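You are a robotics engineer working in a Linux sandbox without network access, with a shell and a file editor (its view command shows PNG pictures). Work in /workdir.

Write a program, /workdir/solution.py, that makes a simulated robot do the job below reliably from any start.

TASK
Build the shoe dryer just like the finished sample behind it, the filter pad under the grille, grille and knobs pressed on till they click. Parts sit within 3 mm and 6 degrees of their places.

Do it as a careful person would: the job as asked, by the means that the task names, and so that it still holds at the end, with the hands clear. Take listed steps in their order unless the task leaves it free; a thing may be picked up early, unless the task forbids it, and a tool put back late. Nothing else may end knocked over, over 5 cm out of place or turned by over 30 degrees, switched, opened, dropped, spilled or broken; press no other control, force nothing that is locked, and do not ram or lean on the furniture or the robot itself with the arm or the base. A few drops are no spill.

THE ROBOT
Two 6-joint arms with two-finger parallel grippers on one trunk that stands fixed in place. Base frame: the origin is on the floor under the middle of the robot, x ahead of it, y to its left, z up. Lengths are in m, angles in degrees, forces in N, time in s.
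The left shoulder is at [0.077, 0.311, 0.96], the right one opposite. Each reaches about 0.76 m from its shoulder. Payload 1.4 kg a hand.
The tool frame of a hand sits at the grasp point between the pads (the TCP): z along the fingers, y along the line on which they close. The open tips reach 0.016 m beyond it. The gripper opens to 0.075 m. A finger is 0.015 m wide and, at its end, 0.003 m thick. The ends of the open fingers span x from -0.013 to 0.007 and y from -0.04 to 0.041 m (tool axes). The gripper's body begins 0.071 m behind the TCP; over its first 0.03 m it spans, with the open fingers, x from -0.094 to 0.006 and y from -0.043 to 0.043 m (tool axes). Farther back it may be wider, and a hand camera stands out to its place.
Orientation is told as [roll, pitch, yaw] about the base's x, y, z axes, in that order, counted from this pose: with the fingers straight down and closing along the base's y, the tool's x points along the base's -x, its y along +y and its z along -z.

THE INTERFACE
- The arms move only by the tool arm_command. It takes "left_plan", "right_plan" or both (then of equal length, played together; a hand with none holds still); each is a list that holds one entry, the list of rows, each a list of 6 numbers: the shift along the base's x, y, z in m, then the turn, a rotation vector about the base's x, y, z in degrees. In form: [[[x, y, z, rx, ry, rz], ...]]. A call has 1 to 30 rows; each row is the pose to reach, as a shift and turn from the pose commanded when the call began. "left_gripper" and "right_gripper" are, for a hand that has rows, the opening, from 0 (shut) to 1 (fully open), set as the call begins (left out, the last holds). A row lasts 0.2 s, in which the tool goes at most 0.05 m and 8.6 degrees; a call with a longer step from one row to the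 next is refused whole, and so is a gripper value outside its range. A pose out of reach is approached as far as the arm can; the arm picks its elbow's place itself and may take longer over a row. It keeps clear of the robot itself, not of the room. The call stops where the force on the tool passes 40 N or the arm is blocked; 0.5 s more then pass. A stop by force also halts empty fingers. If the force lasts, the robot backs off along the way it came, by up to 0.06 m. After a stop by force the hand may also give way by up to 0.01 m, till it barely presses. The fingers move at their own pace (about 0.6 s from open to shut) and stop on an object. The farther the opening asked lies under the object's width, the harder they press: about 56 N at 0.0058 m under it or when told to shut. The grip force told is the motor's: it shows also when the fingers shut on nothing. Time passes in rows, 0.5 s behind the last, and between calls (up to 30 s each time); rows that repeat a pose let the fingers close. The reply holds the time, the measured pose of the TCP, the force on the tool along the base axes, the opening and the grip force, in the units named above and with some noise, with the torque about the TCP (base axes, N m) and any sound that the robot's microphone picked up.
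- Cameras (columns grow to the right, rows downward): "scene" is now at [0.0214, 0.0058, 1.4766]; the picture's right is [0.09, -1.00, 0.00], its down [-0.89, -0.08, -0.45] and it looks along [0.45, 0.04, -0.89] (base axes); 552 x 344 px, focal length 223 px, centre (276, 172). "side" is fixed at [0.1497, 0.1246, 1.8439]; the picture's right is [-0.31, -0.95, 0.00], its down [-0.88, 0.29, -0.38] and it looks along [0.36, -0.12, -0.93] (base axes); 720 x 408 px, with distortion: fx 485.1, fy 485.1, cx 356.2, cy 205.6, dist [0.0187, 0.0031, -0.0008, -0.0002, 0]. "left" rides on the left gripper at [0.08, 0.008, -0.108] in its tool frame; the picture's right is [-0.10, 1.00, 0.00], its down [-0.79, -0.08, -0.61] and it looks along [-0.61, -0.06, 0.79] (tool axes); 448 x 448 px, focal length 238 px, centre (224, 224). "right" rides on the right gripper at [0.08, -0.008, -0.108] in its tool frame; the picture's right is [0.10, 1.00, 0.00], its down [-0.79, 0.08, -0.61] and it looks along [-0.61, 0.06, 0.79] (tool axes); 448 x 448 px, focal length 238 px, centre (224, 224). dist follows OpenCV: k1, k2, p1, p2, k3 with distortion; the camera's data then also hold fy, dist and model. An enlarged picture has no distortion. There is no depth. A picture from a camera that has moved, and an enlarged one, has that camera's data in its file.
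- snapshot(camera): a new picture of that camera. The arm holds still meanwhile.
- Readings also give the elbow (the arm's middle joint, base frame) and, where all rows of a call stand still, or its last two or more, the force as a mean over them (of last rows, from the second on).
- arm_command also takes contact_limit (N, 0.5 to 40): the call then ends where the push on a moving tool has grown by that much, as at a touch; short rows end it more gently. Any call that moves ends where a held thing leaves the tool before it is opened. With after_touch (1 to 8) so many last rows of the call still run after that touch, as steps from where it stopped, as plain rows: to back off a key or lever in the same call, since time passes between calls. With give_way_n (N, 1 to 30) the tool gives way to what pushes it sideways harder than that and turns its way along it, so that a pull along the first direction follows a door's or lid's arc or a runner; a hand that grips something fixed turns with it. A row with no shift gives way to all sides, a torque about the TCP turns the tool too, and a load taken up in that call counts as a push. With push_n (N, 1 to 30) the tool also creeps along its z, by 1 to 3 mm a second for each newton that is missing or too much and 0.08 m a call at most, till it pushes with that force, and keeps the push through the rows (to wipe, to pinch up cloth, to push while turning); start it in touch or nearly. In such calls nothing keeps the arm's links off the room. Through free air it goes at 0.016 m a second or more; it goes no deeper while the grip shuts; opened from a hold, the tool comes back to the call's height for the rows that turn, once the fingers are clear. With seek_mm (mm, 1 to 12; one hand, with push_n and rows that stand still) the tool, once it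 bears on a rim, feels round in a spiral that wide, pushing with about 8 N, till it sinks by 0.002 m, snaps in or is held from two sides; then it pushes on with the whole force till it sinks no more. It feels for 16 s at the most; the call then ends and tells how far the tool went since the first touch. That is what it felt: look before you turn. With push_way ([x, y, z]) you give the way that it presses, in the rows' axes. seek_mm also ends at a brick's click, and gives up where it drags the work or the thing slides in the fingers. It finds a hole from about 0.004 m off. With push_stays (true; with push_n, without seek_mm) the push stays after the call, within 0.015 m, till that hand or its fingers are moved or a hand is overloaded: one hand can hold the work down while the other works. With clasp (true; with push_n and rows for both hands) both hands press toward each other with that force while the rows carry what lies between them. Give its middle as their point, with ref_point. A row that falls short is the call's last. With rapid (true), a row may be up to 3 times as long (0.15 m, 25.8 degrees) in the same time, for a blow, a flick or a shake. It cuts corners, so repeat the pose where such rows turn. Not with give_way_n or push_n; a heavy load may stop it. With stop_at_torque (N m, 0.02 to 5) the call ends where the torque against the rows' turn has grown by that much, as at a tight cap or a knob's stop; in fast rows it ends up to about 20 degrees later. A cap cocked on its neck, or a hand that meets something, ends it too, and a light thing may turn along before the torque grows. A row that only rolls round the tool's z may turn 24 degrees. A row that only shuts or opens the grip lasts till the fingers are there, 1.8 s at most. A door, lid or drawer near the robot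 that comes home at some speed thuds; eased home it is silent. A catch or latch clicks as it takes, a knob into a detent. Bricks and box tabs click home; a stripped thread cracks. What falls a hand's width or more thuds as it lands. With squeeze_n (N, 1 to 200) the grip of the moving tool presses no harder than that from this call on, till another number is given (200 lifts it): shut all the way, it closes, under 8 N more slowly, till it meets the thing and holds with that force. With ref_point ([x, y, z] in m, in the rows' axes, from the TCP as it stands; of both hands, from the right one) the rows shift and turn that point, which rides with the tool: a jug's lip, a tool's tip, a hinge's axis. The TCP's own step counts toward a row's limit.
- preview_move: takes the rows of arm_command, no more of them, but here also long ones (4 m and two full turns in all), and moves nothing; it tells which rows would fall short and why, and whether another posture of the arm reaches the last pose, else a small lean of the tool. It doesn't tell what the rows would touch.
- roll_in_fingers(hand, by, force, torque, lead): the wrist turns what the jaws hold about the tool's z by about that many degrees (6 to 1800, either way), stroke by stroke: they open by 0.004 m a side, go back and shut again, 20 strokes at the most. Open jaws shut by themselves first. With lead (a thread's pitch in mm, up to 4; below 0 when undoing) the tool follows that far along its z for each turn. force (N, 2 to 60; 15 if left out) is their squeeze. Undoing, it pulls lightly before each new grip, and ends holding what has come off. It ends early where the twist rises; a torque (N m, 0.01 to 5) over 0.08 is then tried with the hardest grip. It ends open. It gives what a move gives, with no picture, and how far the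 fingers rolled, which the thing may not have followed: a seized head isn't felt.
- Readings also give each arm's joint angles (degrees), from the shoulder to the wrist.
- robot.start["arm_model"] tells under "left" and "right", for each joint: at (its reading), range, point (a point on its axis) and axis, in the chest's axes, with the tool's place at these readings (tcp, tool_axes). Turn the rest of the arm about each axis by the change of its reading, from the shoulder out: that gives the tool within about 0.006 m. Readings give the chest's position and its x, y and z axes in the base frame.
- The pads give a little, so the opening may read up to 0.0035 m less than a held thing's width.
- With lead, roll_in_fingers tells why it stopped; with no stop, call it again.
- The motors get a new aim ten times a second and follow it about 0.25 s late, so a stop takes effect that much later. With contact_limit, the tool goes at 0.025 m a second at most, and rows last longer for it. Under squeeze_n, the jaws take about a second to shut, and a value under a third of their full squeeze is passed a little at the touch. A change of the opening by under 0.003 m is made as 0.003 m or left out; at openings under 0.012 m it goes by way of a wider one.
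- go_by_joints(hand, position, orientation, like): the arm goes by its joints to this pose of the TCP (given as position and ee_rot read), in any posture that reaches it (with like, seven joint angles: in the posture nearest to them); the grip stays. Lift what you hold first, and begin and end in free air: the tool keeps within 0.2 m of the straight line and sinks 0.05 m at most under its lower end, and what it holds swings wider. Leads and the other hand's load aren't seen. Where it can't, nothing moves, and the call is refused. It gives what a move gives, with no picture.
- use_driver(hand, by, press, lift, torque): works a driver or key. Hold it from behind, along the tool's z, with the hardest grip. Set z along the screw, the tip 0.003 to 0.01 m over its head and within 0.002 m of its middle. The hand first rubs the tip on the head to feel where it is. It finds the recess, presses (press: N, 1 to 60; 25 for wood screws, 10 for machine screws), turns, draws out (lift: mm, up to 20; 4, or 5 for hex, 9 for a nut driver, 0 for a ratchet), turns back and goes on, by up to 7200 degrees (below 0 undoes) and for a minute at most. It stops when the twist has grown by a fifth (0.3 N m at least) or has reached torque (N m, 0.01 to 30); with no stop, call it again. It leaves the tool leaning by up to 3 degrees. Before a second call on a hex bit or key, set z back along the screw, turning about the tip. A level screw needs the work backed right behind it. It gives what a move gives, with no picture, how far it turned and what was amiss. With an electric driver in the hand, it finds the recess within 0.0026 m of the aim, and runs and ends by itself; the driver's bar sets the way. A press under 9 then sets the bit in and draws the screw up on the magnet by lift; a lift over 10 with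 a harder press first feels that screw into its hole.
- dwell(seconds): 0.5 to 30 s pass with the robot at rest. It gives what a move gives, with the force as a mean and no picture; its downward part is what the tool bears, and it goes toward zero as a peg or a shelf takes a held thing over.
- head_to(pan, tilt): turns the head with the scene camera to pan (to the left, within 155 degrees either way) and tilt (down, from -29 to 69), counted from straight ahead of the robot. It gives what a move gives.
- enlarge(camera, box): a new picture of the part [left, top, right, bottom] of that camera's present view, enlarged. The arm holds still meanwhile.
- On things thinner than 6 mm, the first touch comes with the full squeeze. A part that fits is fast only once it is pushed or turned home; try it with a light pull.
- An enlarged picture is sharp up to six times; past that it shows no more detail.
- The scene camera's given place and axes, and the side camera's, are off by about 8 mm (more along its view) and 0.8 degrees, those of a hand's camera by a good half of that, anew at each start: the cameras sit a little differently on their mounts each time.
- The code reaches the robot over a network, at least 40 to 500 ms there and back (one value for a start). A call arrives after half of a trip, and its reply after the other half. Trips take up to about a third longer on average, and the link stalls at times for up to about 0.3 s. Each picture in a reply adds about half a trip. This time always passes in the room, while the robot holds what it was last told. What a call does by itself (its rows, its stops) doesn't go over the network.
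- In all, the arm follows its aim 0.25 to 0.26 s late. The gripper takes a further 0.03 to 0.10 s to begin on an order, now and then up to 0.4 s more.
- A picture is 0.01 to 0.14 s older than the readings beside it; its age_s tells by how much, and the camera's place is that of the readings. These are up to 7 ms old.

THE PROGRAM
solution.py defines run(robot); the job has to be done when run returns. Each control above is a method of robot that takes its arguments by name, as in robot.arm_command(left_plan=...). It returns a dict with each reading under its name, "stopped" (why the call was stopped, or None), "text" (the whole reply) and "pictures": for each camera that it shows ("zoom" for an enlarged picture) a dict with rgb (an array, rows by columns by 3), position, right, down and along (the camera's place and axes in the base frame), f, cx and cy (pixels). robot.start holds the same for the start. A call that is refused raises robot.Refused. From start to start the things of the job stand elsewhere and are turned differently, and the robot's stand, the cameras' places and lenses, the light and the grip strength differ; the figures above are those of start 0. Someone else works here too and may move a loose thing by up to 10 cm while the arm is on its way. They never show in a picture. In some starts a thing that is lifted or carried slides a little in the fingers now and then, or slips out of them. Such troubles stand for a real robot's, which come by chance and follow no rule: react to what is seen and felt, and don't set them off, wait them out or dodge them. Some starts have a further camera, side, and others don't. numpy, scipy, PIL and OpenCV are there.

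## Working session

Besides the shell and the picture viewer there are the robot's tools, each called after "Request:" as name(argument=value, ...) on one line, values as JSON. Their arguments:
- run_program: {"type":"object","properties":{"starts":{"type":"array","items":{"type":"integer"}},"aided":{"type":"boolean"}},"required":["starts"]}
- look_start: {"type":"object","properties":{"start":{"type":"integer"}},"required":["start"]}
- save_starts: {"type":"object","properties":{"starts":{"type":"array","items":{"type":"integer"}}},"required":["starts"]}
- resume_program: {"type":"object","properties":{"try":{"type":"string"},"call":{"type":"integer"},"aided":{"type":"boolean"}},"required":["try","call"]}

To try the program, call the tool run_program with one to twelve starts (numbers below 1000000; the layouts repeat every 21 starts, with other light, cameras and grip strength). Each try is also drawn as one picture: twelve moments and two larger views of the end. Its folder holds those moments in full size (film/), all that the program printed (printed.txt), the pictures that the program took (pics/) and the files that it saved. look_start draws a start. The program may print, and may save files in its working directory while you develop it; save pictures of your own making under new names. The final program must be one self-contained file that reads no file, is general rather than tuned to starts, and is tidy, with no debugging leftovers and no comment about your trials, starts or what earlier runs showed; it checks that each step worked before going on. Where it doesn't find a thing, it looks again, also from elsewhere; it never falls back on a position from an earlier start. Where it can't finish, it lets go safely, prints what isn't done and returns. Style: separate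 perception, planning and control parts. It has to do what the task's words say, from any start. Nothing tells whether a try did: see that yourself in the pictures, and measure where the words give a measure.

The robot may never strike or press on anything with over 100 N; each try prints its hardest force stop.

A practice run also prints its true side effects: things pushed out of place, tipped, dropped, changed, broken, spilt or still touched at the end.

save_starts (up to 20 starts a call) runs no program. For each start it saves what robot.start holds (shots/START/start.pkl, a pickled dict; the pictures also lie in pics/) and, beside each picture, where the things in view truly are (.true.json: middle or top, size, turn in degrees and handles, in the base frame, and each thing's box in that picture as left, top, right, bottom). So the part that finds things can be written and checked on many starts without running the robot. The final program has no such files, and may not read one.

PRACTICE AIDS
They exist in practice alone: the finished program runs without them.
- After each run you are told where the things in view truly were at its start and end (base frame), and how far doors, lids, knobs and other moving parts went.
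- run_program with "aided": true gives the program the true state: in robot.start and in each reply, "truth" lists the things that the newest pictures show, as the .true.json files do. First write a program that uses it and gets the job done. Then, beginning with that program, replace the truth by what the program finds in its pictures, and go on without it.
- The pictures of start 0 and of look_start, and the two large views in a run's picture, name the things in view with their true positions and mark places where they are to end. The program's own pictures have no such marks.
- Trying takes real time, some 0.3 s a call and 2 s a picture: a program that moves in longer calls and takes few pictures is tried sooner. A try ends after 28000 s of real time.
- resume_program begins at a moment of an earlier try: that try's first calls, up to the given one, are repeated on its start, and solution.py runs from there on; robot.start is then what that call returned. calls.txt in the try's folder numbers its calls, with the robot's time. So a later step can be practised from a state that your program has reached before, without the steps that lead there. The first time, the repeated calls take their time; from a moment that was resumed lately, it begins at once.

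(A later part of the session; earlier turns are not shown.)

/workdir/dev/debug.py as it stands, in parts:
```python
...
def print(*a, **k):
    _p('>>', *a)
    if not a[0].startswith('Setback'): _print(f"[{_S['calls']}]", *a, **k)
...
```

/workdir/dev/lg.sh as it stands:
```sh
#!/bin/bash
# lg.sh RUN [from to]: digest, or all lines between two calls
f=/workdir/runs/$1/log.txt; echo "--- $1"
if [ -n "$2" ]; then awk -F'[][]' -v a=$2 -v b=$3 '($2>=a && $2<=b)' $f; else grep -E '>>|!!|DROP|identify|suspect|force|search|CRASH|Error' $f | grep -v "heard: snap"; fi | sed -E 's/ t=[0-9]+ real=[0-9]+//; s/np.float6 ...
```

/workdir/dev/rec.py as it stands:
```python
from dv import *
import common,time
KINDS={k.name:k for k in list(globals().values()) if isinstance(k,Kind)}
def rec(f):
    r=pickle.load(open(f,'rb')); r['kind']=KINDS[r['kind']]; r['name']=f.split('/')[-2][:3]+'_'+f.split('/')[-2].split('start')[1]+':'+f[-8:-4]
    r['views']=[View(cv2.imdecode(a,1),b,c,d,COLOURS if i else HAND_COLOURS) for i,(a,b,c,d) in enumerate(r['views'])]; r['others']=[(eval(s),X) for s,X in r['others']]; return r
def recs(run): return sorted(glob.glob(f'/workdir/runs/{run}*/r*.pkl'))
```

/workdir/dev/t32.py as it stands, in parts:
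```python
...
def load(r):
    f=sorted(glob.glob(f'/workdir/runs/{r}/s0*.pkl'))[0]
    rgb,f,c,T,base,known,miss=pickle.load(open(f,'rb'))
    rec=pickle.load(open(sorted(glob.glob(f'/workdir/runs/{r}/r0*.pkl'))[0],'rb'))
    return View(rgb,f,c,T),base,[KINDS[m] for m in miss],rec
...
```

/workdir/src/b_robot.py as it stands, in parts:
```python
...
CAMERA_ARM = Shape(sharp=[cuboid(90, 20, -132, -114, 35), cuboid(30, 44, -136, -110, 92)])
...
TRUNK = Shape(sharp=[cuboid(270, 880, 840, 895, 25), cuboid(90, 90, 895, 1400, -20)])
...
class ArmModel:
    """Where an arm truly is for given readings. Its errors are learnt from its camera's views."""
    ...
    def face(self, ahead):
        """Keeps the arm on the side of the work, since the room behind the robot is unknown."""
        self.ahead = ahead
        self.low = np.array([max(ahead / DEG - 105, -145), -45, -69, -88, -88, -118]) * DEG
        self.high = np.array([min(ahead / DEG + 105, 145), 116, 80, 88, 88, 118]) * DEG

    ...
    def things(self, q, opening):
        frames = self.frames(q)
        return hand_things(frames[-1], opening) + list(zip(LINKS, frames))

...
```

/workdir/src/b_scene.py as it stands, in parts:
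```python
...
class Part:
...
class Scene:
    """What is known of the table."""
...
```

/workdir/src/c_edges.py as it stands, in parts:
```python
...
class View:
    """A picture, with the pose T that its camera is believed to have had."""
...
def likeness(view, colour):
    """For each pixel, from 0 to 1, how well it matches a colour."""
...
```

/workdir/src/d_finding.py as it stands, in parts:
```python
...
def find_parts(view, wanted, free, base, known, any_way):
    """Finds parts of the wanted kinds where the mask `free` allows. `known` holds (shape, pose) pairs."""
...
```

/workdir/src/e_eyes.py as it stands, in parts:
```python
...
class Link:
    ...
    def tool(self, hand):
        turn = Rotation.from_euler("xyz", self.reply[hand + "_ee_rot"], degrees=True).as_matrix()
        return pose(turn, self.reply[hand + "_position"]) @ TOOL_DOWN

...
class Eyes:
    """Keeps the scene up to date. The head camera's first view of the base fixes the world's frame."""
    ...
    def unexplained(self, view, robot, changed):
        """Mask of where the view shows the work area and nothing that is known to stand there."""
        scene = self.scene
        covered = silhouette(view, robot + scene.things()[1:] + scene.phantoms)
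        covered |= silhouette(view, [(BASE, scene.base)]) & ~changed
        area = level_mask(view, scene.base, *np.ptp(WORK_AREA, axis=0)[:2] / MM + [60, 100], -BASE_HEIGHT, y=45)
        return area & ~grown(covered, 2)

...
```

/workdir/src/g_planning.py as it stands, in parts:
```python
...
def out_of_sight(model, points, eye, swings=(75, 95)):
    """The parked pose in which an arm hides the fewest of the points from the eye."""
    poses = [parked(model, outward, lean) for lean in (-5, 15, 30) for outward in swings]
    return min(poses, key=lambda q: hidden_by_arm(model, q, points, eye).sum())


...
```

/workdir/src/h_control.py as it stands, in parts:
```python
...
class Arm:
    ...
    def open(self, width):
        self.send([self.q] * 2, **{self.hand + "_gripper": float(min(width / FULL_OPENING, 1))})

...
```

Request:
run_program(starts=[9,32,35,42,44,45,48,52,55,57,58,59], aided=true)

```text
start 9: the program ran to its end; ended at 1164 s after 630 calls; force stops 0; side effects: none; picture: runs/030_start9/film.png
truly, at the start (base frame, m): long duct middle [0.517, 0.505, 0.807], turned -90.0 degrees; long duct middle [0.633, 0.008, 0.807], turned 172.0 degrees; short duct middle [0.503, 0.346, 0.787], turned 96.0 degrees; short duct middle [0.336, -0.191, 0.787], turned 139.0 degrees; shoe nozzle middle [0.73, -0.105, 0.763], turned 175.0 degrees; shoe nozzle middle [0.361, 0.254, 0.763], turned -152.0 degrees; mitten nozzle middle [0.63, 0.075, 0.769], turned -67.0 degrees; mitten nozzle middle [0.373, -0.255, 0.769], turned 8.0 degrees; filter pad middle [0.375, -0.067, 0.749], turned 11.0 degrees; cedar block middle [0.503, -0.171, 0.762], turned -36.0 degrees; filter grille middle [0.344, 0.142, 0.746], turned -110.0 degrees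; heat knob middle [0.378, 0.457, 0.749], turned 149.0 degrees; timer knob middle [0.314, -0.284, 0.749], turned 164.0 degrees; dryer base middle [0.52, 0.08, 0.771], turned -90.0 degrees
truly, at the end (base frame, m): long duct middle [0.55, 0.173, 0.837], turned -90.0 degrees; long duct middle [0.55, 0.111, 0.837], turned 90.0 degrees; short duct middle [0.55, 0.049, 0.817], turned 90.0 degrees; short duct middle [0.55, -0.013, 0.817], turned 90.0 degrees; shoe nozzle middle [0.54, 0.111, 0.913], turned -90.0 degrees; shoe nozzle middle [0.54, 0.173, 0.913], turned -90.0 degrees; mitten nozzle middle [0.551, -0.012, 0.879], turned -90.0 degrees; mitten nozzle middle [0.55, 0.048, 0.879], turned 90.0 degrees; filter pad middle [0.488, 0.15, 0.779], turned -90.0 degrees; cedar block middle [0.488, 0.08, 0.792], turned -90.0 degrees; filter grille middle [0.488, 0.15, 0.796], turned 90.0 degrees; heat knob middle [0.488, 0.032, 0.8], turned 135.0 degrees; timer knob middle [0.488, -0.018, 0.8], turned 179.0 degrees
[630] end t=1161 real=847 cpu=63 318MB
[630] The shoe dryer is built.

start 32: the program ran to its end; ended at 1202 s after 678 calls; force stops 0; side effects: none; picture: runs/030_start32/film.png
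truly, at the start (base frame, m): long duct middle [0.399, 0.288, 0.807], turned 51.0 degrees; long duct middle [0.594, -0.309, 0.807], turned 119.0 degrees; short duct middle [0.663, 0.107, 0.787], turned 97.0 degrees; short duct middle [0.432, -0.426, 0.787], turned 115.0 degrees; shoe nozzle middle [0.47, -0.249, 0.763], turned 164.0 degrees; shoe nozzle middle [0.631, 0.387, 0.763], turned -30.0 degrees; mitten nozzle middle [0.468, 0.33, 0.769], turned -19.0 degrees; mitten nozzle middle [0.697, -0.299, 0.769], turned -15.0 degrees; filter pad middle [0.429, -0.128, 0.749], turned -83.0 degrees; cedar block middle [0.717, -0.08, 0.762], turned 86.0 degrees; filter grille middle [0.4, 0.086, 0.746], turned -94.0 degrees; heat knob middle [0.491, 0.147, 0.749], turned -52.0 degrees; timer knob middle [0.414, -0.303, 0.749], turned -92.0 degrees; dryer base middle [0.57, -0.02, 0.771], turned -90.0 degrees
truly, at the end (base frame, m): long duct middle [0.6, 0.073, 0.837], turned 90.0 degrees; long duct middle [0.6, 0.011, 0.837], turned 90.0 degrees; short duct middle [0.6, -0.113, 0.817], turned 90.0 degrees; short duct middle [0.6, -0.051, 0.817], turned 90.0 degrees; shoe nozzle middle [0.59, 0.011, 0.913], turned -91.0 degrees; shoe nozzle middle [0.59, 0.073, 0.913], turned -90.0 degrees; mitten nozzle middle [0.601, -0.051, 0.879], turned 90.0 degrees; mitten nozzle middle [0.6, -0.114, 0.879], turned -90.0 degrees; filter pad middle [0.538, 0.051, 0.779], turned -90.0 degrees; cedar block middle [0.538, -0.02, 0.792], turned 90.0 degrees; filter grille middle [0.538, 0.05, 0.796], turned 90.0 degrees; heat knob middle [0.538, -0.068, 0.8], turned -95.0 degrees; timer knob middle [0.538, -0.118, 0.8], turned 58.0 degrees
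[678] end t=1200 real=867 cpu=68 470MB
[678] The shoe dryer is built.

start 35: the program ran to its end; ended at 1233 s after 753 calls; force stops 0; side effects: none; picture: runs/030_start35/film.png
truly, at the start (base frame, m): long duct middle [0.534, 0.258, 0.807], turned 27.0 degrees; long duct middle [0.492, -0.115, 0.807], turned -114.0 degrees; short duct middle [0.756, 0.151, 0.787], turned -85.0 degrees; short duct middle [0.47, -0.047, 0.787], turned 48.0 degrees; shoe nozzle middle [0.783, -0.239, 0.763], turned -56.0 degrees; shoe nozzle middle [0.563, 0.149, 0.763], turned -175.0 degrees; mitten nozzle middle [0.578, 0.38, 0.769], turned 163.0 degrees; mitten nozzle middle [0.693, -0.255, 0.769], turned -91.0 degrees; filter pad middle [0.47, -0.193, 0.749], turned 143.0 degrees; cedar block middle [0.544, -0.346, 0.762], turned 106.0 degrees; filter grille middle [0.461, 0.044, 0.746], turned -21.0 degrees; heat knob middle [0.519, 0.329, 0.749], turned 29.0 degrees; timer knob middle [0.533, -0.419, 0.749], turned -145.0 degrees; dryer base middle [0.62, -0.02, 0.771], turned -90.0 degrees
truly, at the end (base frame, m): long duct middle [0.65, 0.011, 0.837], turned -90.0 degrees; long duct middle [0.65, 0.073, 0.837], turned -90.0 degrees; short duct middle [0.65, -0.113, 0.817], turned -90.0 degrees; short duct middle [0.65, -0.051, 0.817], turned 90.0 degrees; shoe nozzle middle [0.64, 0.011, 0.913], turned -90.0 degrees; shoe nozzle middle [0.64, 0.073, 0.913], turned -90.0 degrees; mitten nozzle middle [0.651, -0.051, 0.879], turned 90.0 degrees; mitten nozzle middle [0.651, -0.112, 0.879], turned -90.0 degrees; filter pad middle [0.588, 0.05, 0.779], turned 90.0 degrees; cedar block middle [0.589, -0.02, 0.792], turned 90.0 degrees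; filter grille middle [0.588, 0.05, 0.796], turned 90.0 degrees; heat knob middle [0.588, -0.068, 0.8], turned 28.0 degrees; timer knob middle [0.588, -0.118, 0.8], turned -114.0 degrees
[753] end t=1233 real=885 cpu=75 336MB
[753] The shoe dryer is built.

start 42: the program ran to its end; ended at 920 s after 631 calls; force stops 0; side effects: none; picture: runs/030_start42/film.png
truly, at the start (base frame, m): long duct middle [0.531, 0.485, 0.807], turned 52.0 degrees; long duct middle [0.343, -0.328, 0.807], turned -67.0 degrees; short duct middle [0.517, 0.231, 0.787], turned -39.0 degrees; short duct middle [0.558, -0.366, 0.787], turned 82.0 degrees; shoe nozzle middle [0.549, -0.191, 0.763], turned 82.0 degrees; shoe nozzle middle [0.576, 0.348, 0.763], turned 89.0 degrees; mitten nozzle middle [0.627, 0.24, 0.769], turned 59.0 degrees; mitten nozzle middle [0.472, -0.196, 0.769], turned 73.0 degrees; filter pad middle [0.395, -0.033, 0.749], turned -42.0 degrees; cedar block middle [0.61, -0.271, 0.762], turned 17.0 degrees; filter grille middle [0.384, 0.065, 0.746], turned -172.0 degrees; heat knob middle [0.375, 0.139, 0.749], turned -58.0 degrees; timer knob middle [0.339, -0.163, 0.749], turned -98.0 degrees
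truly, at the end (base frame, m): long duct middle [0.55, 0.123, 0.837], turned 90.0 degrees; long duct middle [0.55, 0.061, 0.837], turned -90.0 degrees; short duct middle [0.55, -0.001, 0.817], turned -90.0 degrees; short duct middle [0.55, -0.063, 0.817], turned 90.0 degrees; shoe nozzle middle [0.54, 0.123, 0.913], turned -90.0 degrees; shoe nozzle middle [0.54, 0.06, 0.913], turned -90.0 degrees; mitten nozzle middle [0.551, -0.002, 0.879], turned 90.0 degrees; mitten nozzle middle [0.55, -0.062, 0.879], turned 90.0 degrees; filter pad middle [0.488, 0.1, 0.779], turned 90.0 degrees; cedar block middle [0.488, 0.03, 0.792], turned 89.0 degrees; filter grille middle [0.488, 0.1, 0.796], turned 90.0 degrees; heat knob middle [0.488, -0.018, 0.8], turned 61.0 degrees; timer knob middle [0.488, -0.068, 0.8], turned 96.0 degrees
[631] end t=919 real=719 cpu=64 464MB
[631] The shoe dryer is built.

start 44: the program ran to its end; ended at 1095 s after 724 calls; force stops 0; side effects: none; picture: runs/030_start44/film.png
truly, at the start (base frame, m): long duct middle [0.535, 0.164, 0.807], turned 29.0 degrees; long duct middle [0.408, -0.321, 0.807], turned -117.0 degrees; short duct middle [0.329, -0.134, 0.787], turned -147.0 degrees; short duct middle [0.601, -0.424, 0.787], turned -107.0 degrees; shoe nozzle middle [0.648, -0.069, 0.763], turned -3.0 degrees; shoe nozzle middle [0.452, 0.297, 0.763], turned 113.0 degrees; mitten nozzle middle [0.552, 0.104, 0.769], turned -99.0 degrees; mitten nozzle middle [0.33, -0.322, 0.769], turned 100.0 degrees; filter pad middle [0.488, -0.313, 0.749], turned 62.0 degrees; cedar block middle [0.472, -0.388, 0.762], turned 135.0 degrees; filter grille middle [0.395, -0.036, 0.746], turned -49.0 degrees; heat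 knob middle [0.388, 0.13, 0.749], turned -100.0 degrees; timer knob middle [0.501, -0.5, 0.749], turned 22.0 degrees
truly, at the end (base frame, m): long duct middle [0.55, -0.089, 0.837], turned -90.0 degrees; long duct middle [0.55, -0.027, 0.837], turned -90.0 degrees; short duct middle [0.55, -0.151, 0.817], turned -90.0 degrees; short duct middle [0.55, -0.213, 0.817], turned -90.0 degrees; shoe nozzle middle [0.54, -0.027, 0.913], turned -90.0 degrees; shoe nozzle middle [0.54, -0.089, 0.913], turned -90.0 degrees; mitten nozzle middle [0.551, -0.213, 0.879], turned 90.0 degrees; mitten nozzle middle [0.551, -0.151, 0.879], turned 90.0 degrees; filter pad middle [0.488, -0.05, 0.779], turned 90.0 degrees; cedar block middle [0.488, -0.12, 0.792], turned 90.0 degrees; filter grille middle [0.488, -0.05, 0.796], turned -90.0 degrees; heat knob middle [0.488, -0.168, 0.8], turned -158.0 degrees; timer knob middle [0.488, -0.218, 0.8], turned -121.0 degrees
[724] end t=1095 real=847 cpu=112 559MB
[724] The shoe dryer is built.

start 45: the program ran to its end; ended at 1162 s after 598 calls; force stops 0; side effects: none; picture: runs/030_start45/film.png
truly, at the start (base frame, m): long duct middle [0.352, 0.632, 0.807], turned -75.0 degrees; long duct middle [0.431, 0.295, 0.807], turned 52.0 degrees; short duct middle [0.307, 0.584, 0.787], turned -113.0 degrees; short duct middle [0.579, 0.231, 0.787], turned -157.0 degrees; shoe nozzle middle [0.603, 0.516, 0.763], turned -144.0 degrees; shoe nozzle middle [0.189, 0.635, 0.763], turned -51.0 degrees; mitten nozzle middle [0.527, 0.506, 0.769], turned 113.0 degrees; mitten nozzle middle [0.655, 0.237, 0.769], turned -39.0 degrees; filter pad middle [0.484, 0.238, 0.749], turned 161.0 degrees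; cedar block middle [0.75, 0.187, 0.762], turned -84.0 degrees; filter grille middle [0.33, 0.353, 0.746], turned -175.0 degrees; heat knob middle [0.128, 0.666, 0.749], turned -23.0 degrees; timer knob middle [0.555, 0.044, 0.749], turned 83.0 degrees; dryer base middle [0.417, 0.46, 0.771], turned -45.0 degrees
truly, at the end (base frame, m): long duct middle [0.417, 0.503, 0.837], turned -45.0 degrees; long duct middle [0.373, 0.547, 0.837], turned 135.0 degrees; short duct middle [0.307, 0.584, 0.787], turned -113.0 degrees; short duct middle [0.461, 0.459, 0.817], turned 134.0 degrees; shoe nozzle middle [0.409, 0.495, 0.913], turned -45.0 degrees; shoe nozzle middle [0.366, 0.539, 0.913], turned -45.0 degrees; mitten nozzle middle [0.527, 0.506, 0.769], turned 113.0 degrees; mitten nozzle middle [0.461, 0.459, 0.879], turned -46.0 degrees; filter pad middle [0.345, 0.486, 0.779], turned -45.0 degrees; cedar block middle [0.395, 0.437, 0.792], turned -45.0 degrees; filter grille middle [0.345, 0.486, 0.796], turned 136.0 degrees; heat knob middle [0.429, 0.403, 0.8], turned -107.0 degrees; timer knob middle [0.464, 0.368, 0.8], turned 60.0 degrees
[598] end t=1154 real=852 cpu=92 363MB
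[598] Not done: short duct, mitten nozzle.

start 48: the program ran to its end; ended at 1044 s after 687 calls; force stops 0; side effects: none; picture: runs/030_start48/film.png
truly, at the start (base frame, m): long duct middle [0.483, 0.321, 0.807], turned 66.0 degrees; long duct middle [0.305, -0.135, 0.807], turned 111.0 degrees; short duct middle [0.43, 0.357, 0.787], turned 128.0 degrees; short duct middle [0.683, -0.212, 0.787], turned -165.0 degrees; shoe nozzle middle [0.502, -0.347, 0.763], turned 130.0 degrees; shoe nozzle middle [0.506, 0.213, 0.763], turned -79.0 degrees; mitten nozzle middle [0.43, 0.425, 0.769], turned -100.0 degrees; mitten nozzle middle [0.51, -0.209, 0.769], turned -100.0 degrees; filter pad middle [0.393, -0.251, 0.749], turned 129.0 degrees; cedar block middle [0.457, -0.287, 0.762], turned 15.0 degrees; filter grille middle [0.337, 0.039, 0.746], turned -69.0 degrees; heat knob middle [0.336, 0.221, 0.749], turned -86.0 degrees; timer knob middle [0.402, -0.494, 0.749], turned -142.0 degrees; dryer base middle [0.52, -0.02, 0.771], turned -90.0 degrees
truly, at the end (base frame, m): long duct middle [0.55, 0.073, 0.837], turned 90.0 degrees; long duct middle [0.55, 0.011, 0.837], turned 90.0 degrees; short duct middle [0.55, -0.113, 0.817], turned 90.0 degrees; short duct middle [0.55, -0.051, 0.817], turned -90.0 degrees; shoe nozzle middle [0.54, 0.011, 0.913], turned -90.0 degrees; shoe nozzle middle [0.54, 0.072, 0.913], turned -90.0 degrees; mitten nozzle middle [0.551, -0.113, 0.879], turned -90.0 degrees; mitten nozzle middle [0.55, -0.051, 0.879], turned -90.0 degrees; filter pad middle [0.488, 0.051, 0.779], turned 90.0 degrees; cedar block middle [0.488, -0.02, 0.792], turned 90.0 degrees; filter grille middle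 [0.488, 0.05, 0.796], turned -90.0 degrees; heat knob middle [0.488, -0.068, 0.8], turned -43.0 degrees; timer knob middle [0.488, -0.118, 0.8], turned -128.0 degrees
[687] end t=1042 real=829 cpu=76 511MB
[687] The shoe dryer is built.

start 52: the program ran to its end; ended at 1297 s after 679 calls; force stops 0; side effects: none; picture: runs/030_start52/film.png
truly, at the start (base frame, m): long duct middle [0.662, 0.019, 0.807], turned 154.0 degrees; long duct middle [0.593, -0.37, 0.807], turned -163.0 degrees; short duct middle [0.589, 0.384, 0.787], turned 41.0 degrees; short duct middle [0.458, -0.362, 0.787], turned -3.0 degrees; shoe nozzle middle [0.656, -0.163, 0.763], turned -21.0 degrees; shoe nozzle middle [0.556, 0.147, 0.763], turned 41.0 degrees; mitten nozzle middle [0.371, 0.307, 0.769], turned -141.0 degrees; mitten nozzle middle [0.636, -0.257, 0.769], turned -102.0 degrees; filter pad middle [0.358, -0.159, 0.749], turned 173.0 degrees; cedar block middle [0.466, -0.24, 0.762], turned -27.0 degrees; filter grille middle [0.465, 0.14, 0.746], turned -66.0 degrees; heat knob middle [0.349, 0.217, 0.749], turned -137.0 degrees; timer knob middle [0.384, -0.365, 0.749], turned 73.0 degrees; dryer base middle [0.52, -0.07, 0.771], turned -90.0 degrees
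truly, at the end (base frame, m): long duct middle [0.55, -0.039, 0.837], turned 90.0 degrees; long duct middle [0.55, 0.023, 0.837], turned -90.0 degrees; short duct middle [0.55, -0.163, 0.817], turned -90.0 degrees; short duct middle [0.55, -0.101, 0.817], turned 90.0 degrees; shoe nozzle middle [0.54, 0.024, 0.913], turned -90.0 degrees; shoe nozzle middle [0.54, -0.039, 0.913], turned -90.0 degrees; mitten nozzle middle [0.55, -0.163, 0.879], turned -90.0 degrees; mitten nozzle middle [0.551, -0.1, 0.879], turned -90.0 degrees; filter pad middle [0.488, 0.0, 0.779], turned 90.0 degrees; cedar block middle [0.488, -0.07, 0.792], turned -90.0 degrees; filter grille middle [0.488, 0.0, 0.796], turned -90.0 degrees; heat knob middle [0.488, -0.118, 0.8], turned 88.0 degrees; timer knob middle [0.488, -0.168, 0.8], turned -78.0 degrees
[679] end t=1293 real=892 cpu=72 423MB
[679] The shoe dryer is built.

start 55: the program ran to its end; ended at 974 s after 625 calls; force stops 0; side effects: none; picture: runs/030_start55/film.png
truly, at the start (base frame, m): long duct middle [0.529, 0.009, 0.807], turned 86.0 degrees; long duct middle [0.668, -0.505, 0.807], turned -130.0 degrees; short duct middle [0.395, -0.241, 0.787], turned 11.0 degrees; short duct middle [0.547, -0.36, 0.787], turned 87.0 degrees; shoe nozzle middle [0.396, -0.43, 0.763], turned -155.0 degrees; shoe nozzle middle [0.666, 0.034, 0.763], turned -41.0 degrees; mitten nozzle middle [0.502, 0.115, 0.769], turned 59.0 degrees; mitten nozzle middle [0.454, -0.183, 0.769], turned -21.0 degrees; filter pad middle [0.449, -0.326, 0.749], turned 37.0 degrees; cedar block middle [0.714, -0.325, 0.762], turned -85.0 degrees; filter grille middle [0.411, -0.1, 0.746], turned 122.0 degrees;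 heat knob middle [0.395, 0.037, 0.749], turned -158.0 degrees; timer knob middle [0.508, -0.418, 0.749], turned -86.0 degrees; dryer base middle [0.57, -0.17, 0.771], turned -90.0 degrees
truly, at the end (base frame, m): long duct middle [0.6, -0.077, 0.837], turned 90.0 degrees; long duct middle [0.6, -0.139, 0.837], turned -90.0 degrees; short duct middle [0.6, -0.201, 0.817], turned 90.0 degrees; short duct middle [0.6, -0.263, 0.817], turned 90.0 degrees; shoe nozzle middle [0.59, -0.077, 0.913], turned -90.0 degrees; shoe nozzle middle [0.59, -0.139, 0.913], turned -90.0 degrees; mitten nozzle middle [0.601, -0.263, 0.879], turned 91.0 degrees; mitten nozzle middle [0.601, -0.201, 0.879], turned -90.0 degrees; filter pad middle [0.538, -0.1, 0.779], turned 90.0 degrees; cedar block middle [0.538, -0.17, 0.792], turned -90.0 degrees; filter grille middle [0.538, -0.1, 0.796], turned -90.0 degrees; heat knob middle [0.538, -0.218, 0.8], turned 16.0 degrees; timer knob middle [0.538, -0.268, 0.8], turned 109.0 degrees
[625] end t=973 real=733 cpu=72 359MB
[625] The shoe dryer is built.

start 57: the program ran to its end; ended at 896 s after 568 calls; force stops 0; side effects: none; picture: runs/030_start57/film.png
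truly, at the start (base frame, m): long duct middle [0.631, 0.383, 0.807], turned -52.0 degrees; long duct middle [0.561, -0.24, 0.807], turned -28.0 degrees; short duct middle [0.672, 0.113, 0.787], turned 39.0 degrees; short duct middle [0.675, -0.197, 0.787], turned -27.0 degrees; shoe nozzle middle [0.476, -0.346, 0.763], turned -78.0 degrees; shoe nozzle middle [0.492, 0.373, 0.763], turned 20.0 degrees; mitten nozzle middle [0.522, 0.152, 0.769], turned -141.0 degrees; mitten nozzle middle [0.569, -0.392, 0.769], turned 144.0 degrees; filter pad middle [0.392, -0.036, 0.749], turned -123.0 degrees; cedar block middle [0.456, -0.227, 0.762], turned -14.0 degrees; filter grille middle [0.367, 0.069, 0.746], turned -170.0 degrees; heat knob middle [0.478, 0.24, 0.749], turned 95.0 degrees; timer knob middle [0.375, -0.335, 0.749], turned 60.0 degrees; dryer base middle [0.52, -0.02, 0.771], turned -90.0 degrees
truly, at the end (base frame, m): long duct middle [0.55, 0.073, 0.837], turned -90.0 degrees; long duct middle [0.55, 0.011, 0.837], turned -90.0 degrees; short duct middle [0.55, -0.051, 0.817], turned 90.0 degrees; short duct middle [0.55, -0.113, 0.817], turned -90.0 degrees; shoe nozzle middle [0.54, 0.011, 0.913], turned -89.0 degrees; shoe nozzle middle [0.54, 0.072, 0.913], turned -90.0 degrees; mitten nozzle middle [0.55, -0.113, 0.879], turned -90.0 degrees; mitten nozzle middle [0.55, -0.051, 0.879], turned 90.0 degrees; filter pad middle [0.488, 0.051, 0.779], turned -90.0 degrees; cedar block middle [0.488, -0.02, 0.792], turned -90.0 degrees; filter grille middle [0.488, 0.05, 0.796], turned 90.0 degrees; heat knob middle [0.488, -0.068, 0.8], turned 51.0 degrees; timer knob middle [0.488, -0.118, 0.8], turned 61.0 degrees
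[568] end t=896 real=680 cpu=63 413MB
[568] The shoe dryer is built.

start 58: the program ran to its end; ended at 1297 s after 733 calls; force stops 0; side effects: none; picture: runs/030_start58/film.png
truly, at the start (base frame, m): long duct middle [0.549, 0.128, 0.807], turned 30.0 degrees; long duct middle [0.639, -0.51, 0.807], turned -121.0 degrees; short duct middle [0.453, 0.276, 0.787], turned -87.0 degrees; short duct middle [0.351, -0.107, 0.787], turned 172.0 degrees; shoe nozzle middle [0.316, -0.26, 0.763], turned -123.0 degrees; shoe nozzle middle [0.595, 0.278, 0.763], turned -150.0 degrees; mitten nozzle middle [0.481, 0.187, 0.769], turned 155.0 degrees; mitten nozzle middle [0.541, -0.44, 0.769], turned 151.0 degrees; filter pad middle [0.451, -0.349, 0.749], turned 43.0 degrees; cedar block middle [0.374, -0.168, 0.762], turned -61.0 degrees; filter grille middle [0.379, 0.025, 0.746], turned 166.0 degrees; heat knob middle [0.393, 0.108, 0.749], turned 42.0 degrees; timer knob middle [0.408, -0.467, 0.749], turned 104.0 degrees; dryer base middle [0.52, -0.12, 0.771], turned -90.0 degrees
truly, at the end (base frame, m): long duct middle [0.55, -0.027, 0.837], turned 90.0 degrees; long duct middle [0.55, -0.089, 0.837], turned -90.0 degrees; short duct middle [0.55, -0.213, 0.817], turned -90.0 degrees; short duct middle [0.55, -0.151, 0.817], turned 90.0 degrees; shoe nozzle middle [0.54, -0.089, 0.913], turned -90.0 degrees; shoe nozzle middle [0.54, -0.027, 0.913], turned -91.0 degrees; mitten nozzle middle [0.55, -0.213, 0.879], turned 90.0 degrees; mitten nozzle middle [0.551, -0.151, 0.879], turned 91.0 degrees; filter pad middle [0.488, -0.05, 0.779], turned 91.0 degrees; cedar block middle [0.488, -0.119, 0.792], turned 90.0 degrees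; filter grille middle [0.488, -0.05, 0.796], turned -90.0 degrees; heat knob middle [0.488, -0.168, 0.8], turned -120.0 degrees; timer knob middle [0.488, -0.218, 0.8], turned -3.0 degrees
[733] end t=1296 real=917 cpu=91 399MB
[733] The shoe dryer is built.

start 59: the program ran to its end; ended at 1083 s after 703 calls; force stops 0; side effects: none; picture: runs/030_start59/film.png
truly, at the start (base frame, m): long duct middle [0.612, 0.058, 0.807], turned -87.0 degrees; long duct middle [0.615, -0.287, 0.807], turned -121.0 degrees; short duct middle [0.53, 0.336, 0.787], turned 65.0 degrees; short duct middle [0.469, -0.186, 0.787], turned -25.0 degrees; shoe nozzle middle [0.542, -0.217, 0.763], turned 120.0 degrees; shoe nozzle middle [0.457, 0.324, 0.763], turned 143.0 degrees; mitten nozzle middle [0.634, 0.265, 0.769], turned -123.0 degrees; mitten nozzle middle [0.518, -0.29, 0.769], turned -162.0 degrees; filter pad middle [0.412, -0.068, 0.749], turned -62.0 degrees; cedar block middle [0.548, -0.083, 0.762], turned 93.0 degrees; filter grille middle [0.394, 0.168, 0.746], turned 62.0 degrees; heat knob middle [0.37, 0.307, 0.749], turned -97.0 degrees; timer knob middle [0.36, -0.146, 0.749], turned -156.0 degrees; dryer base middle [0.52, 0.08, 0.771], turned -90.0 degrees
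truly, at the end (base frame, m): long duct middle [0.55, 0.173, 0.837], turned -90.0 degrees; long duct middle [0.55, 0.111, 0.837], turned -90.0 degrees; short duct middle [0.55, 0.049, 0.817], turned 90.0 degrees; short duct middle [0.55, -0.013, 0.817], turned -90.0 degrees; shoe nozzle middle [0.54, 0.111, 0.913], turned -90.0 degrees; shoe nozzle middle [0.54, 0.173, 0.913], turned -90.0 degrees; mitten nozzle middle [0.55, 0.048, 0.879], turned -90.0 degrees; mitten nozzle middle [0.551, -0.012, 0.879], turned -90.0 degrees; filter pad middle [0.488, 0.15, 0.779], turned 90.0 degrees; cedar block middle [0.488, 0.08, 0.792], turned 91.0 degrees; filter grille middle [0.488, 0.15, 0.796], turned 90.0 degrees; heat knob middle [0.488, 0.032, 0.8], turned 38.0 degrees; timer knob middle [0.488, -0.018, 0.8], turned -139.0 degrees
[703] end t=1082 real=823 cpu=88 547MB
[703] The shoe dryer is built.
```

```bash
cd /workdir; W=170 dev/lg.sh 030_start45; grep "==" runs/030_start45/log.txt | cut -c1-150; for s in 9 32 35 42 44 48 52 55 57 58 59; do W=140 dev/lg.sh 030_start$s | grep -v "search: missing 13 found 13\|end cpu\|is built\|forces"; done
```

```text
--- 030_start45
[12] search: missing 13 found 13 still []
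[33] identify timer knob 0.85 at [549.1 43.1 758.6] tilt 1 e[-3.4 -3.4 1.1] t0 1s
[50] >> Setback: the filter pad has shifted too far in the fingers.
[176] >> Setback: the heat knob isn't where it was.
[181] search: missing 1 found [('heat knob', [97.0, 598.0, 749.0], (1.0))] still []
[184] identify heat knob 0.95 at [95.9 597.6 761.7] tilt 1 e[-1.3 -0.4 4.2] t0 1s
[374] >> Setback: the short duct isn't where it was.
[382] identify short duct 0.39 at [345. 632.2 837.6] tilt 1 e[44.9 47.3 42.1] t0 11s
[422] search: missing 1 found [('short duct', [1075.0, 265.0, 749.0], (1.0))] still []
[598] >> end cpu=92 363MB
[598] forces [1.2 2.7 6.3 10.1]
[598] >> Not done: short duct, mitten nozzle.
[35] == filter pad left seat cost 1.4 w 60 tilt 0>0 from [481. 240. 748.5] to [338.8 487.2 778.6] t=99 real=68
[62] == filter pad left seat cost 1.8 w 60 tilt -20>-20 from [246.3 429.3 748.5] to [338.8 487.2 778.6] t=163 real=108
[132] == filter grille left seat cost 2.0 w 44 tilt 15>15 from [324.8 353.4 748.6] to [338.8 487.2 798.6] t=272 real=180
[173] == heat knob left seat cost 1.3 w 28 tilt 0>0 from [120.6 665.5 748.5] to [422.9 404.4 799.6] t=341 real=235
[185] == heat knob left seat cost 1.2 w 28 tilt -4>-5 from [95.9 597.6 752.7] to [422.9 404.4 799.6] t=371 real=253
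[227] == timer knob left seat cost 1.5 w 28 tilt 20>20 from [552.1 46.6 749.6] to [458.6 369.3 799.6] t=440 real=312
[266] == cedar block left seat cost 2.9 w 16 tilt 55>55 from [745.5 191.9 748.5] to [388.7 438. 778.6] t=514 real=364
[316] == shoe nozzle left table cost 1.3 w 47 tilt 35>35 from [603.3 510.8 748.5] to [516.9 91.1 748.6] t=604 real=432
[337] == short duct left seat cost 1.0 w 24 tilt 20>20 from [574.9 232.6 748.5] to [454.2 460.4 778.6] t=656 real=462
[370] == short duct left seat cost 1.8 w 32 tilt 5>5 from [364.4 668.3 748.6] to [498.4 416.9 778.6] t=717 real=502
[383] == mitten nozzle left seat cost 1.2 w 22 tilt 35>35 from [650.6 240.8 748.6] to [454.2 460.4 858.6] t=760 real=532
[423] == long duct left seat cost 1.0 w 32 tilt 10>10 from [426.6 296.5 748.5] to [365.9 547.4 778.6] t=828 real=605
[455] == long duct left seat cost 1.2 w 24 tilt 5>5 from [344.1 632.2 748.5] to [410.1 503.9 778.6] t=898 real=655
[491] == shoe nozzle left seat cost 1.0 w 34 tilt 15>15 from [190.3 641.8 748.6] to [365.9 547.4 898.6] t=959 real=705
[522] == shoe nozzle left table cost 2.0 w 34 tilt 15>15 from [523.1 91.4 748.5] to [116.4 659.1 748.6] t=1015 real=743
[544] == shoe nozzle left seat cost 1.0 w 34 tilt 15>15 from [115.8 658.7 748.6] to [410.1 503.9 898.6] t=1077 real=787
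--- 030_start9
[75] >> Setback: the filter pad doesn't sit right.
[436] >> Setback: the mitten nozzle doesn't sit right.
--- 030_start32
--- 030_start35
--- 030_start42
--- 030_start44
[52] identify filter pad 0.81 at [490. -300.6 743.7] tilt 1 e[-1.1 -0.3 -0.1] t0 8s
[200] >> Setback: the timer knob isn't where it was.
[209] search: missing 1 found [('timer knob', [444.0, -563.0, 735.0], (1.0))] still []
[212] identify timer knob 0.81 at [443.3 -562.6 745.] tilt 1 e[-1. 0.1 1.2] t0 6s
[679] !! ['heard: thud'] stopped in row 17 (right hand): the held thing left the tool; the commanded pose is now the measured one
[679] >> Setback: the right arm was stopped (stopped in row 17 (right hand): the held thing left the tool; the commanded pose is now the mea
[688] search: missing 1 found [('shoe nozzle', [425.0, 48.0, 735.0], (1.0))] still []
[691] identify shoe nozzle 0.83 at [416.6 40.7 758.1] tilt 0 e[-1.6 1.6 0.3] t0 3s
--- 030_start48
--- 030_start52
[78] >> Setback: the filter pad doesn't sit right.
--- 030_start55
[48] >> Setback: the filter pad isn't where it was.
[55] search: missing 1 found [('filter pad', [369.0, -299.0, 744.0], (1.0))] still []
[58] identify filter pad 0.81 at [366. -297.5 754.] tilt 1 e[-2.5 0.1 1.1] t0 8s
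--- 030_start57
[492] >> Setback: the shoe nozzle isn't where it was.
[497] search: missing 1 found [('shoe nozzle', [443.0, -380.0, 754.0], (1.0))] still []
[500] identify shoe nozzle 0.89 at [433.9 -381.7 776.7] tilt 0 e[2.1 -0.3 0.] t0 7s
--- 030_start58
[14] search: missing 13 found 12 still ['timer knob']
[49] search: missing 1 found [] still ['timer knob']
[51] search: missing 1 found [] still ['timer knob']
[55] search: missing 1 found [] still ['timer knob']
[57] search: missing 1 found [] still ['timer knob']
[60] search: missing 1 found [] still ['timer knob']
[62] search: missing 1 found [] still ['timer knob']
[66] search: missing 1 found [] still ['timer knob']
[68] search: missing 1 found [] still ['timer knob']
[72] search: missing 1 found [] still ['timer knob']
[74] search: missing 1 found [] still ['timer knob']
[77] search: missing 1 found [('timer knob', [411.0, -458.0, 746.0], (1.0))] still []
[81] identify mitten nozzle 0.84 at [545.9 -429. 774.7] tilt 0 e[2.4 0.9 0.1] t0 2s
[85] identify timer knob 0.75 at [411.8 -454.7 756.] tilt 1 e[1.4 2.1 1.4] t0 5s
[129] search: missing 1 found [] still ['timer knob']
[131] search: missing 1 found [] still ['timer knob']
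[133] search: missing 1 found [] still ['timer knob']
[137] search: missing 1 found [] still ['timer knob']
[139] search: missing 1 found [] still ['timer knob']
[142] search: missing 1 found [] still ['timer knob']
[144] search: missing 1 found [] still ['timer knob']
[148] search: missing 1 found [] still ['timer knob']
[150] search: missing 1 found [] still ['timer knob']
[154] search: missing 1 found [] still ['timer knob']
[156] search: missing 1 found [] still ['timer knob']
[159] search: missing 1 found [] still ['timer knob']
[161] search: missing 1 found [] still ['timer knob']
[164] search: missing 1 found [] still ['timer knob']
[166] search: missing 1 found [] still ['timer knob']
[169] search: missing 1 found [] still ['timer knob']
[171] search: missing 1 found [] still ['timer knob']
[174] search: missing 1 found [] still ['timer knob']
[176] search: missing 1 found [('timer knob', [411.0, -460.0, 745.0], (1.0))] still []
[180] identify timer knob 0.74 at [411.7 -454.5 756.6] tilt 1 e[1.3 2.3 2.1] t0 6s
[217] search: missing 1 found [] still ['timer knob']
[219] search: missing 1 found [] still ['timer knob']
[221] search: missing 1 found [] still ['timer knob']
[225] search: missing 1 found [] still ['timer knob']
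[227] search: missing 1 found [('timer knob', [410.0, -458.0, 746.0], (1.0))] still []
[231] identify timer knob 0.73 at [411.4 -454.5 756.5] tilt 1 e[1. 2.3 1.9] t0 8s
[273] search: missing 1 found [] still ['timer knob']
[275] search: missing 1 found [] still ['timer knob']
[277] search: missing 1 found [] still ['timer knob']
[281] search: missing 1 found [] still ['timer knob']
[283] search: missing 1 found [] still ['timer knob']
[286] search: missing 1 found [] still ['timer knob']
[288] search: missing 1 found [] still ['timer knob']
[292] search: missing 1 found [] still ['timer knob']
[294] search: missing 1 found [] still ['timer knob']
[298] search: missing 1 found [] still ['timer knob']
[300] search: missing 1 found [('timer knob', [412.0, -456.0, 746.0], (1.0))] still []
[304] identify timer knob 0.74 at [410.8 -453.2 755.6] tilt 1 e[0.4 3.6 1.] t0 6s
--- 030_start59
[58] >> Setback: the filter pad has shifted too far in the fingers.
[89] >> Setback: the filter pad has shifted too far in the fingers.
```

```bash
cd /workdir; python3 - <<'E'
import cv2,glob,numpy as np
def crop(f,x0,y0,x1,y1,k=1): 
    im=cv2.imread(f); print(im.shape); return cv2.resize(im[y0:y1,x0:x1],None,fx=k,fy=k)
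a=cv2.imread(glob.glob('runs/030_start45/d0012_search.jpg')[0]); b=cv2.imread('runs/030_start45/d0422_search.jpg'); print(a.shape)
cv2.imwrite('v/a.png',np.vstack([a,b])[:, :1700])
E
W=200 dev/lg.sh 030_start45 368 425 | cut -c1-170
```

```text
(344, 1104, 3)
--- 030_start45
[370] == short duct left seat cost 1.8 w 32 tilt 5>5 from [364.4 668.3 748.6] to [498.4 416.9 778.6]
[374] look 0.01 moved [-0. -14.5 0.1 -0. 0.1 -11.6] e[64.5 68.7 0.2] t0 tool err 
[374] >> Setback: the short duct isn't where it was.
[382] identify short duct 0.39 at [345. 632.2 837.6] tilt 1 e[44.9 47.3 42.1] t0 11s
[383] == mitten nozzle left seat cost 1.2 w 22 tilt 35>35 from [650.6 240.8 748.6] to [454.2 460.4 858.6]
[387] look 0.87 moved [0.7 -4.5 -0.4 -0.2 0.2 -5.1] e[0.4 -3.9 -0.4] t0 tool err 
[391] look 0.77 moved [-0.8 0.9 0.7 -0.1 0. 0.] e[-0.3 -3. 0.4] t0 tool err [-0.6 0.7 0.9 -0. 0.3 -0.1]
[394] hold 0.81 [0.3 -0.4 0.3 -0.7 0.3 0.9] w 0.0212
[398] seat 0.79 [-1.9 0.3 44.5 2. 1.2 0.5] dhold [-0.3 -0.2 0.1 1.6] e[-0.3 0.2 0.4] t0
[406] seat 0.76 [-1. 1.3 16.9 -0.1 -0.2 0.2] dhold [0.4 0.2 -1. -0.] e[0.3 0.2 -0.1] t2
[411] seat 0.77 [-0.4 1.5 17.5 -0.4 -0.1 0.6] dhold [0.1 0. -0.2 -0.1] e[-0. -0.5 0.5] t2
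[413] lower 17.5 25:17.5/6,2N 22:17.3/4,1N True [1.1 0.5]
[418] left 0.79 [0.1 0.3 0.2 0.9 0.4 0.5] dhold False e[-0.5 -0.2 0.2] t0
[422] search: missing 1 found [('short duct', [1075.0, 265.0, 749.0], (1.0))] still []
[423] == long duct left seat cost 1.0 w 32 tilt 10>10 from [426.6 296.5 748.5] to [365.9 547.4 778.6]
```

View /workdir/v/a.png

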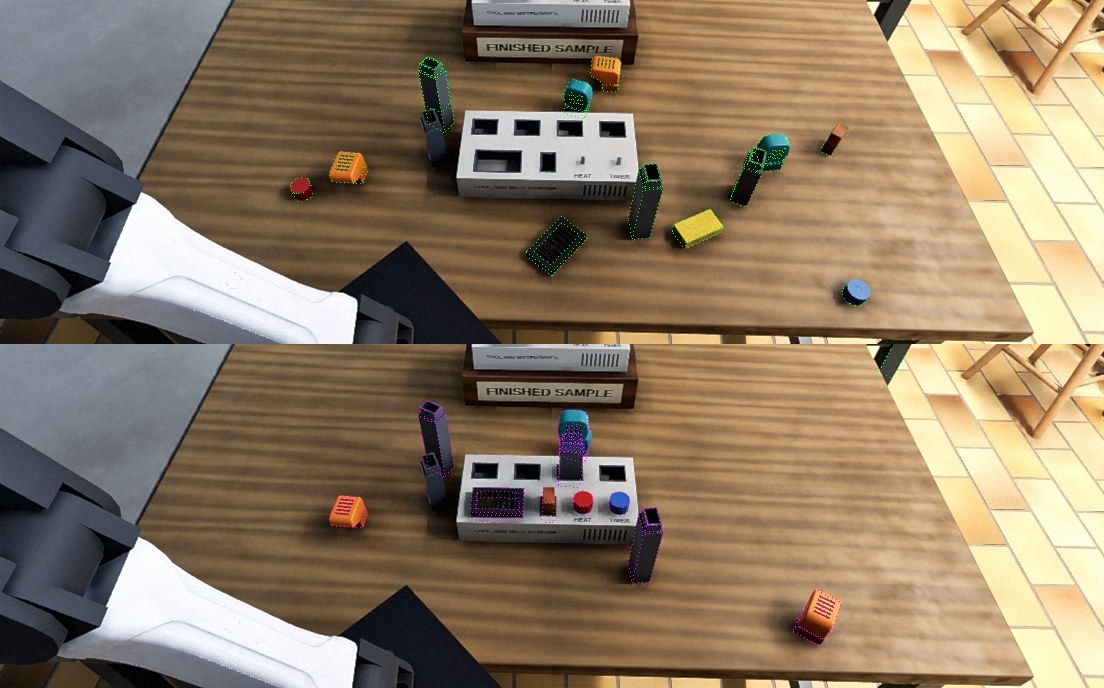

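```bash
cd /workdir/dev; cat t32.py; cat dv.py
```

```text
import sys,pickle,glob,time,json; sys.path.insert(0,'/workdir')
import solution as S
from solution import *
print=S._print
np.set_printoptions(precision=2,suppress=True,linewidth=200)
KINDS={k.name:k for k in vars(S).values() if isinstance(k,Kind)}
def load(r):
    f=sorted(glob.glob(f'/workdir/runs/{r}/s0*.pkl'))[0]
    rgb,f,c,T,base,known,miss=pickle.load(open(f,'rb'))
    rec=pickle.load(open(sorted(glob.glob(f'/workdir/runs/{r}/r0*.pkl'))[0],'rb'))
    return View(rgb,f,c,T),base,[KINDS[m] for m in miss],rec
old=S.seeds; log=[]
def seeds(view,colour,free,scale,most):
    for k,p in enumerate(old(view,colour,free,scale,most)):
        log.append((colour,p,float(cv2.blur(cv2.blur(likeness(view,colour)*free,(scale,scale)),(scale,scale))[p[::-1]])))
        yield p
S.seeds=seeds
for r in sys.argv[1:]:
    v,base,miss,rec=load(r); log.clear()
    sample=[(eval(n),X) for n,X in rec['others']][-15:]
    robot=[(TRUNK,np.eye(4))]
    for side in (1,-1):
        m=ArmModel(side,np.eye(4),0); m.face(np.arctan2(base[1,1],base[0,1])); q=out_of_sight(m,Scene(base).work_points,v.T)
        robot+=m.things(q,.075)+[(CAMERA_ARM,m.tool(q))]
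    class E: pass
    e=E(); e.scene=Scene(base,sample)
    free=Eyes.unexplained(e,v,robot,np.zeros_like(v.shown))
    t=time.time(); F=find_parts(v,miss,free,base,robot+e.scene.things(),False)
    S._S['truth']=rec['truth']; S._S['W']=rec['W'] if rec['W'] is not None else np.eye(4)
    errs=[(f.kind.name,S._true(f.kind,f.T)) for f in F]
    bad=[x for x in errs if not x[1] or norm(np.array(x[1][2:].split(']')[0].split(),float))>7]
    print(r,len(F),'seeds',len(log),'minpeak %.2f'%min(l[2] for l in log),[(f.kind.name[:6],round(f.score,2)) for f in sorted(F,key=lambda f:f.score)[:3]],bad,'%.0fs'%(time.time()-t),flush=True)
    for f in F:
        if f.score<.76:
            o=robot+e.scene.things()+[(g.kind.shape,g.T) for g in F if g is not f]
            w=v.facing(middle_of(f.kind.shape,f.T),f.kind.shape.radius*1.5+.01,200)
            im=S._draw(w,[(f.kind.shape,f.T)],o,f'{r[9:]} q{f.fit.quality:.2f} c{2*f.score-f.fit.quality:.2f}',200)
            globals().setdefault('IM',[]).append(np.vstack([im,np.dstack([likeness(w,f.kind.colour)*255]*3).astype(np.uint8)]))
IM=globals().get('IM',[])
if IM:
    IM+= [IM[0]*0]*(-len(IM)%7); cv2.imwrite('/workdir/v/a.png',np.vstack([np.hstack(IM[k:k+7]) for k in range(0,len(IM),7)])[...,::-1])
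import sys,glob,pickle,json
from common import *
def load(pattern='[a-z]_*.py',g=None):
    g=g if g is not None else {}
    for f in sorted(glob.glob('/workdir/src/'+pattern)): exec(compile(open(f).read(),f,'exec'),g)
    return g
load(g=globals())
np.set_printoptions(precision=2,suppress=True,linewidth=170)
def draw(v,items,k=1,col=(0,255,0),im=None):
    im=cv2.resize(v.rgb,None,fx=k,fy=k,interpolation=cv2.INTER_CUBIC) if im is None else im
    for sh,T,*o in items:
        for p in edge_points(sh,T,v,o[0] if o else (),gap=3.5,most=4000).pixels: cv2.circle(im,tuple(((p+.5)*k*16-8).astype(int)),10,col,-1,cv2.LINE_AA,4)
    return im
```

```bash
cd /workdir/dev; cat > t48.py <<'E'
from rec import *
import sys
np.set_printoptions(precision=1,suppress=True,linewidth=200)
def setting(run,n):
    rgb,f,c,T,base,known,miss=pickle.load(open(f'/workdir/runs/{run}/s{n:04d}.pkl','rb')); v=View(rgb,f,c,T)
    r=rec(recs(run)[0]); sc=Scene(base,r['others'][-15:]); sc.parts=[Part(KINDS[k],X) for k,X in known]
    robot=[(TRUNK,np.eye(4))]
    for side in (1,-1):
        m=ArmModel(side,np.eye(4),0); m.face(np.arctan2(base[1,1],base[0,1])); q=out_of_sight(m,Scene(base).work_points,v.T)
        robot+=m.things(q,.075)+[(CAMERA_ARM,m.tool(q))]
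    class E: pass
    e=E(); e.scene=sc; return v,sc,robot,Eyes.unexplained(e,v,robot,np.zeros_like(v.shown)),[KINDS[m] for m in miss],r
if __name__=='__main__':
    old=part_at
    def pa(kind,pixel,*a):
        f=old(kind,pixel,*a); print('  ',pixel,kind.name,round(f.score,2),f.T is not None and (f.T[:3,3]*1000,round(f.fit.quality,2))); return f
    find_parts.__globals__['part_at']=pa
    run=sys.argv[1]; ims=[]
    for n in map(int,sys.argv[3:]):
        v,sc,robot,free,miss,r=setting(run,n)
        F=find_parts(v,[k for k in miss if k.colour==sys.argv[2]],free,sc.base,robot+sc.things(),bool(sc.parts)); print([(f.kind.name,round(f.score,2),f.T[:3,3]*1000) for f in F])
        ims.append(np.hstack([v.rgb[30:200,380:520],np.dstack([likeness(v,sys.argv[2])*255*free]*3).astype(np.uint8)[30:200,380:520]]))
    cv2.imwrite('/workdir/v/a.png',cv2.resize(np.hstack(ims),None,fx=3,fy=3)[...,::-1])
E
python3 t48.py 030_start45 grey 12 422
```

```text
   (757, 157) short duct 0.88 (array([574.9, 232.6, 748.5]), 0.86)
   (757, 157) long duct 0.68 (array([544.5, 223. , 748.5]), 0.66)
   (757, 157) filter grille 0.0 False
   (435, 71) short duct 0.83 (array([364.4, 668.3, 748.6]), 0.85)
   (435, 71) long duct 0.82 (array([344.3, 633. , 748.4]), 0.82)
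   (435, 71) filter grille 0.53 (array([377.7, 690.5, 748.6]), 0.44)
   (641, 228) short duct 0.0 False
   (641, 228) long duct 0.9 (array([426.6, 296.5, 748.5]), 0.82)
   (641, 228) filter grille 0.51 (array([447.1, 312.2, 748.5]), 0.33)
   (566, 241) short duct 0.56 (array([310. , 336.1, 748.5]), 0.45)
   (566, 241) long duct 0.39 (array([339.5, 350. , 748.6]), 0.35)
   (566, 241) filter grille 0.94 (array([324.8, 353.4, 748.6]), 0.91)
   (431, 124) short duct 0.68 (array([300.3, 584. , 748.6]), 0.8)
   (431, 124) long duct 0.83 (array([344.1, 632.2, 748.5]), 0.83)
   (431, 124) filter grille 0.0 False
[('short duct', np.float64(0.88), array([574.9, 232.6, 748.5])), ('short duct', np.float64(0.83), array([364.4, 668.3, 748.6])), ('long duct', np.float64(0.9), array([426.6, 296.5, 748.5])), ('filter grille', np.float64(0.94), array([324.8, 353.4, 748.6])), ('long duct', np.float64(0.83), array([344.1, 632.2, 748.5]))]
   (434, 155) short duct 0.72 (array([300.5, 584.4, 748.5]), 0.8)
   (447, 170) short duct 0.35 (array([294.3, 594.9, 760.5]), 0.27)
   (157, 135) short duct 0.32 (array([  0. , 919.1, 760.5]), 0.31)
   (167, 117) short duct 0.0 False
   (886, 29) short duct 0.75 (array([1074.6,  265.1,  748.6]), 0.76)
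   (177, 98) short duct 0.2 (array([-22.1, 916.5, 760.5]), 0.17)
   (187, 80) short duct 0.2 (array([ 22.8, 941.7, 760.5]), 0.22)
   (207, 43) short duct 0.25 (array([ 151.2, 1072.5,  760.5]), 0.26)
   (197, 61) short duct 0.21 (array([ 61.4, 975. , 764.5]), 0.23)
   (217, 25) short duct 0.28 (array([ 160.3, 1081.3,  760.5]), 0.28)
   (452, 154) short duct 0.56 (array([295.1, 568.9, 760.5]), 0.62)
   (437, 184) short duct 0.0 False
   (457, 45) short duct 0.04 (array([468.3, 794.7, 760.5]), 0.12)
[('short duct', np.float64(0.75), array([1074.6,  265.1,  748.6]))]
```

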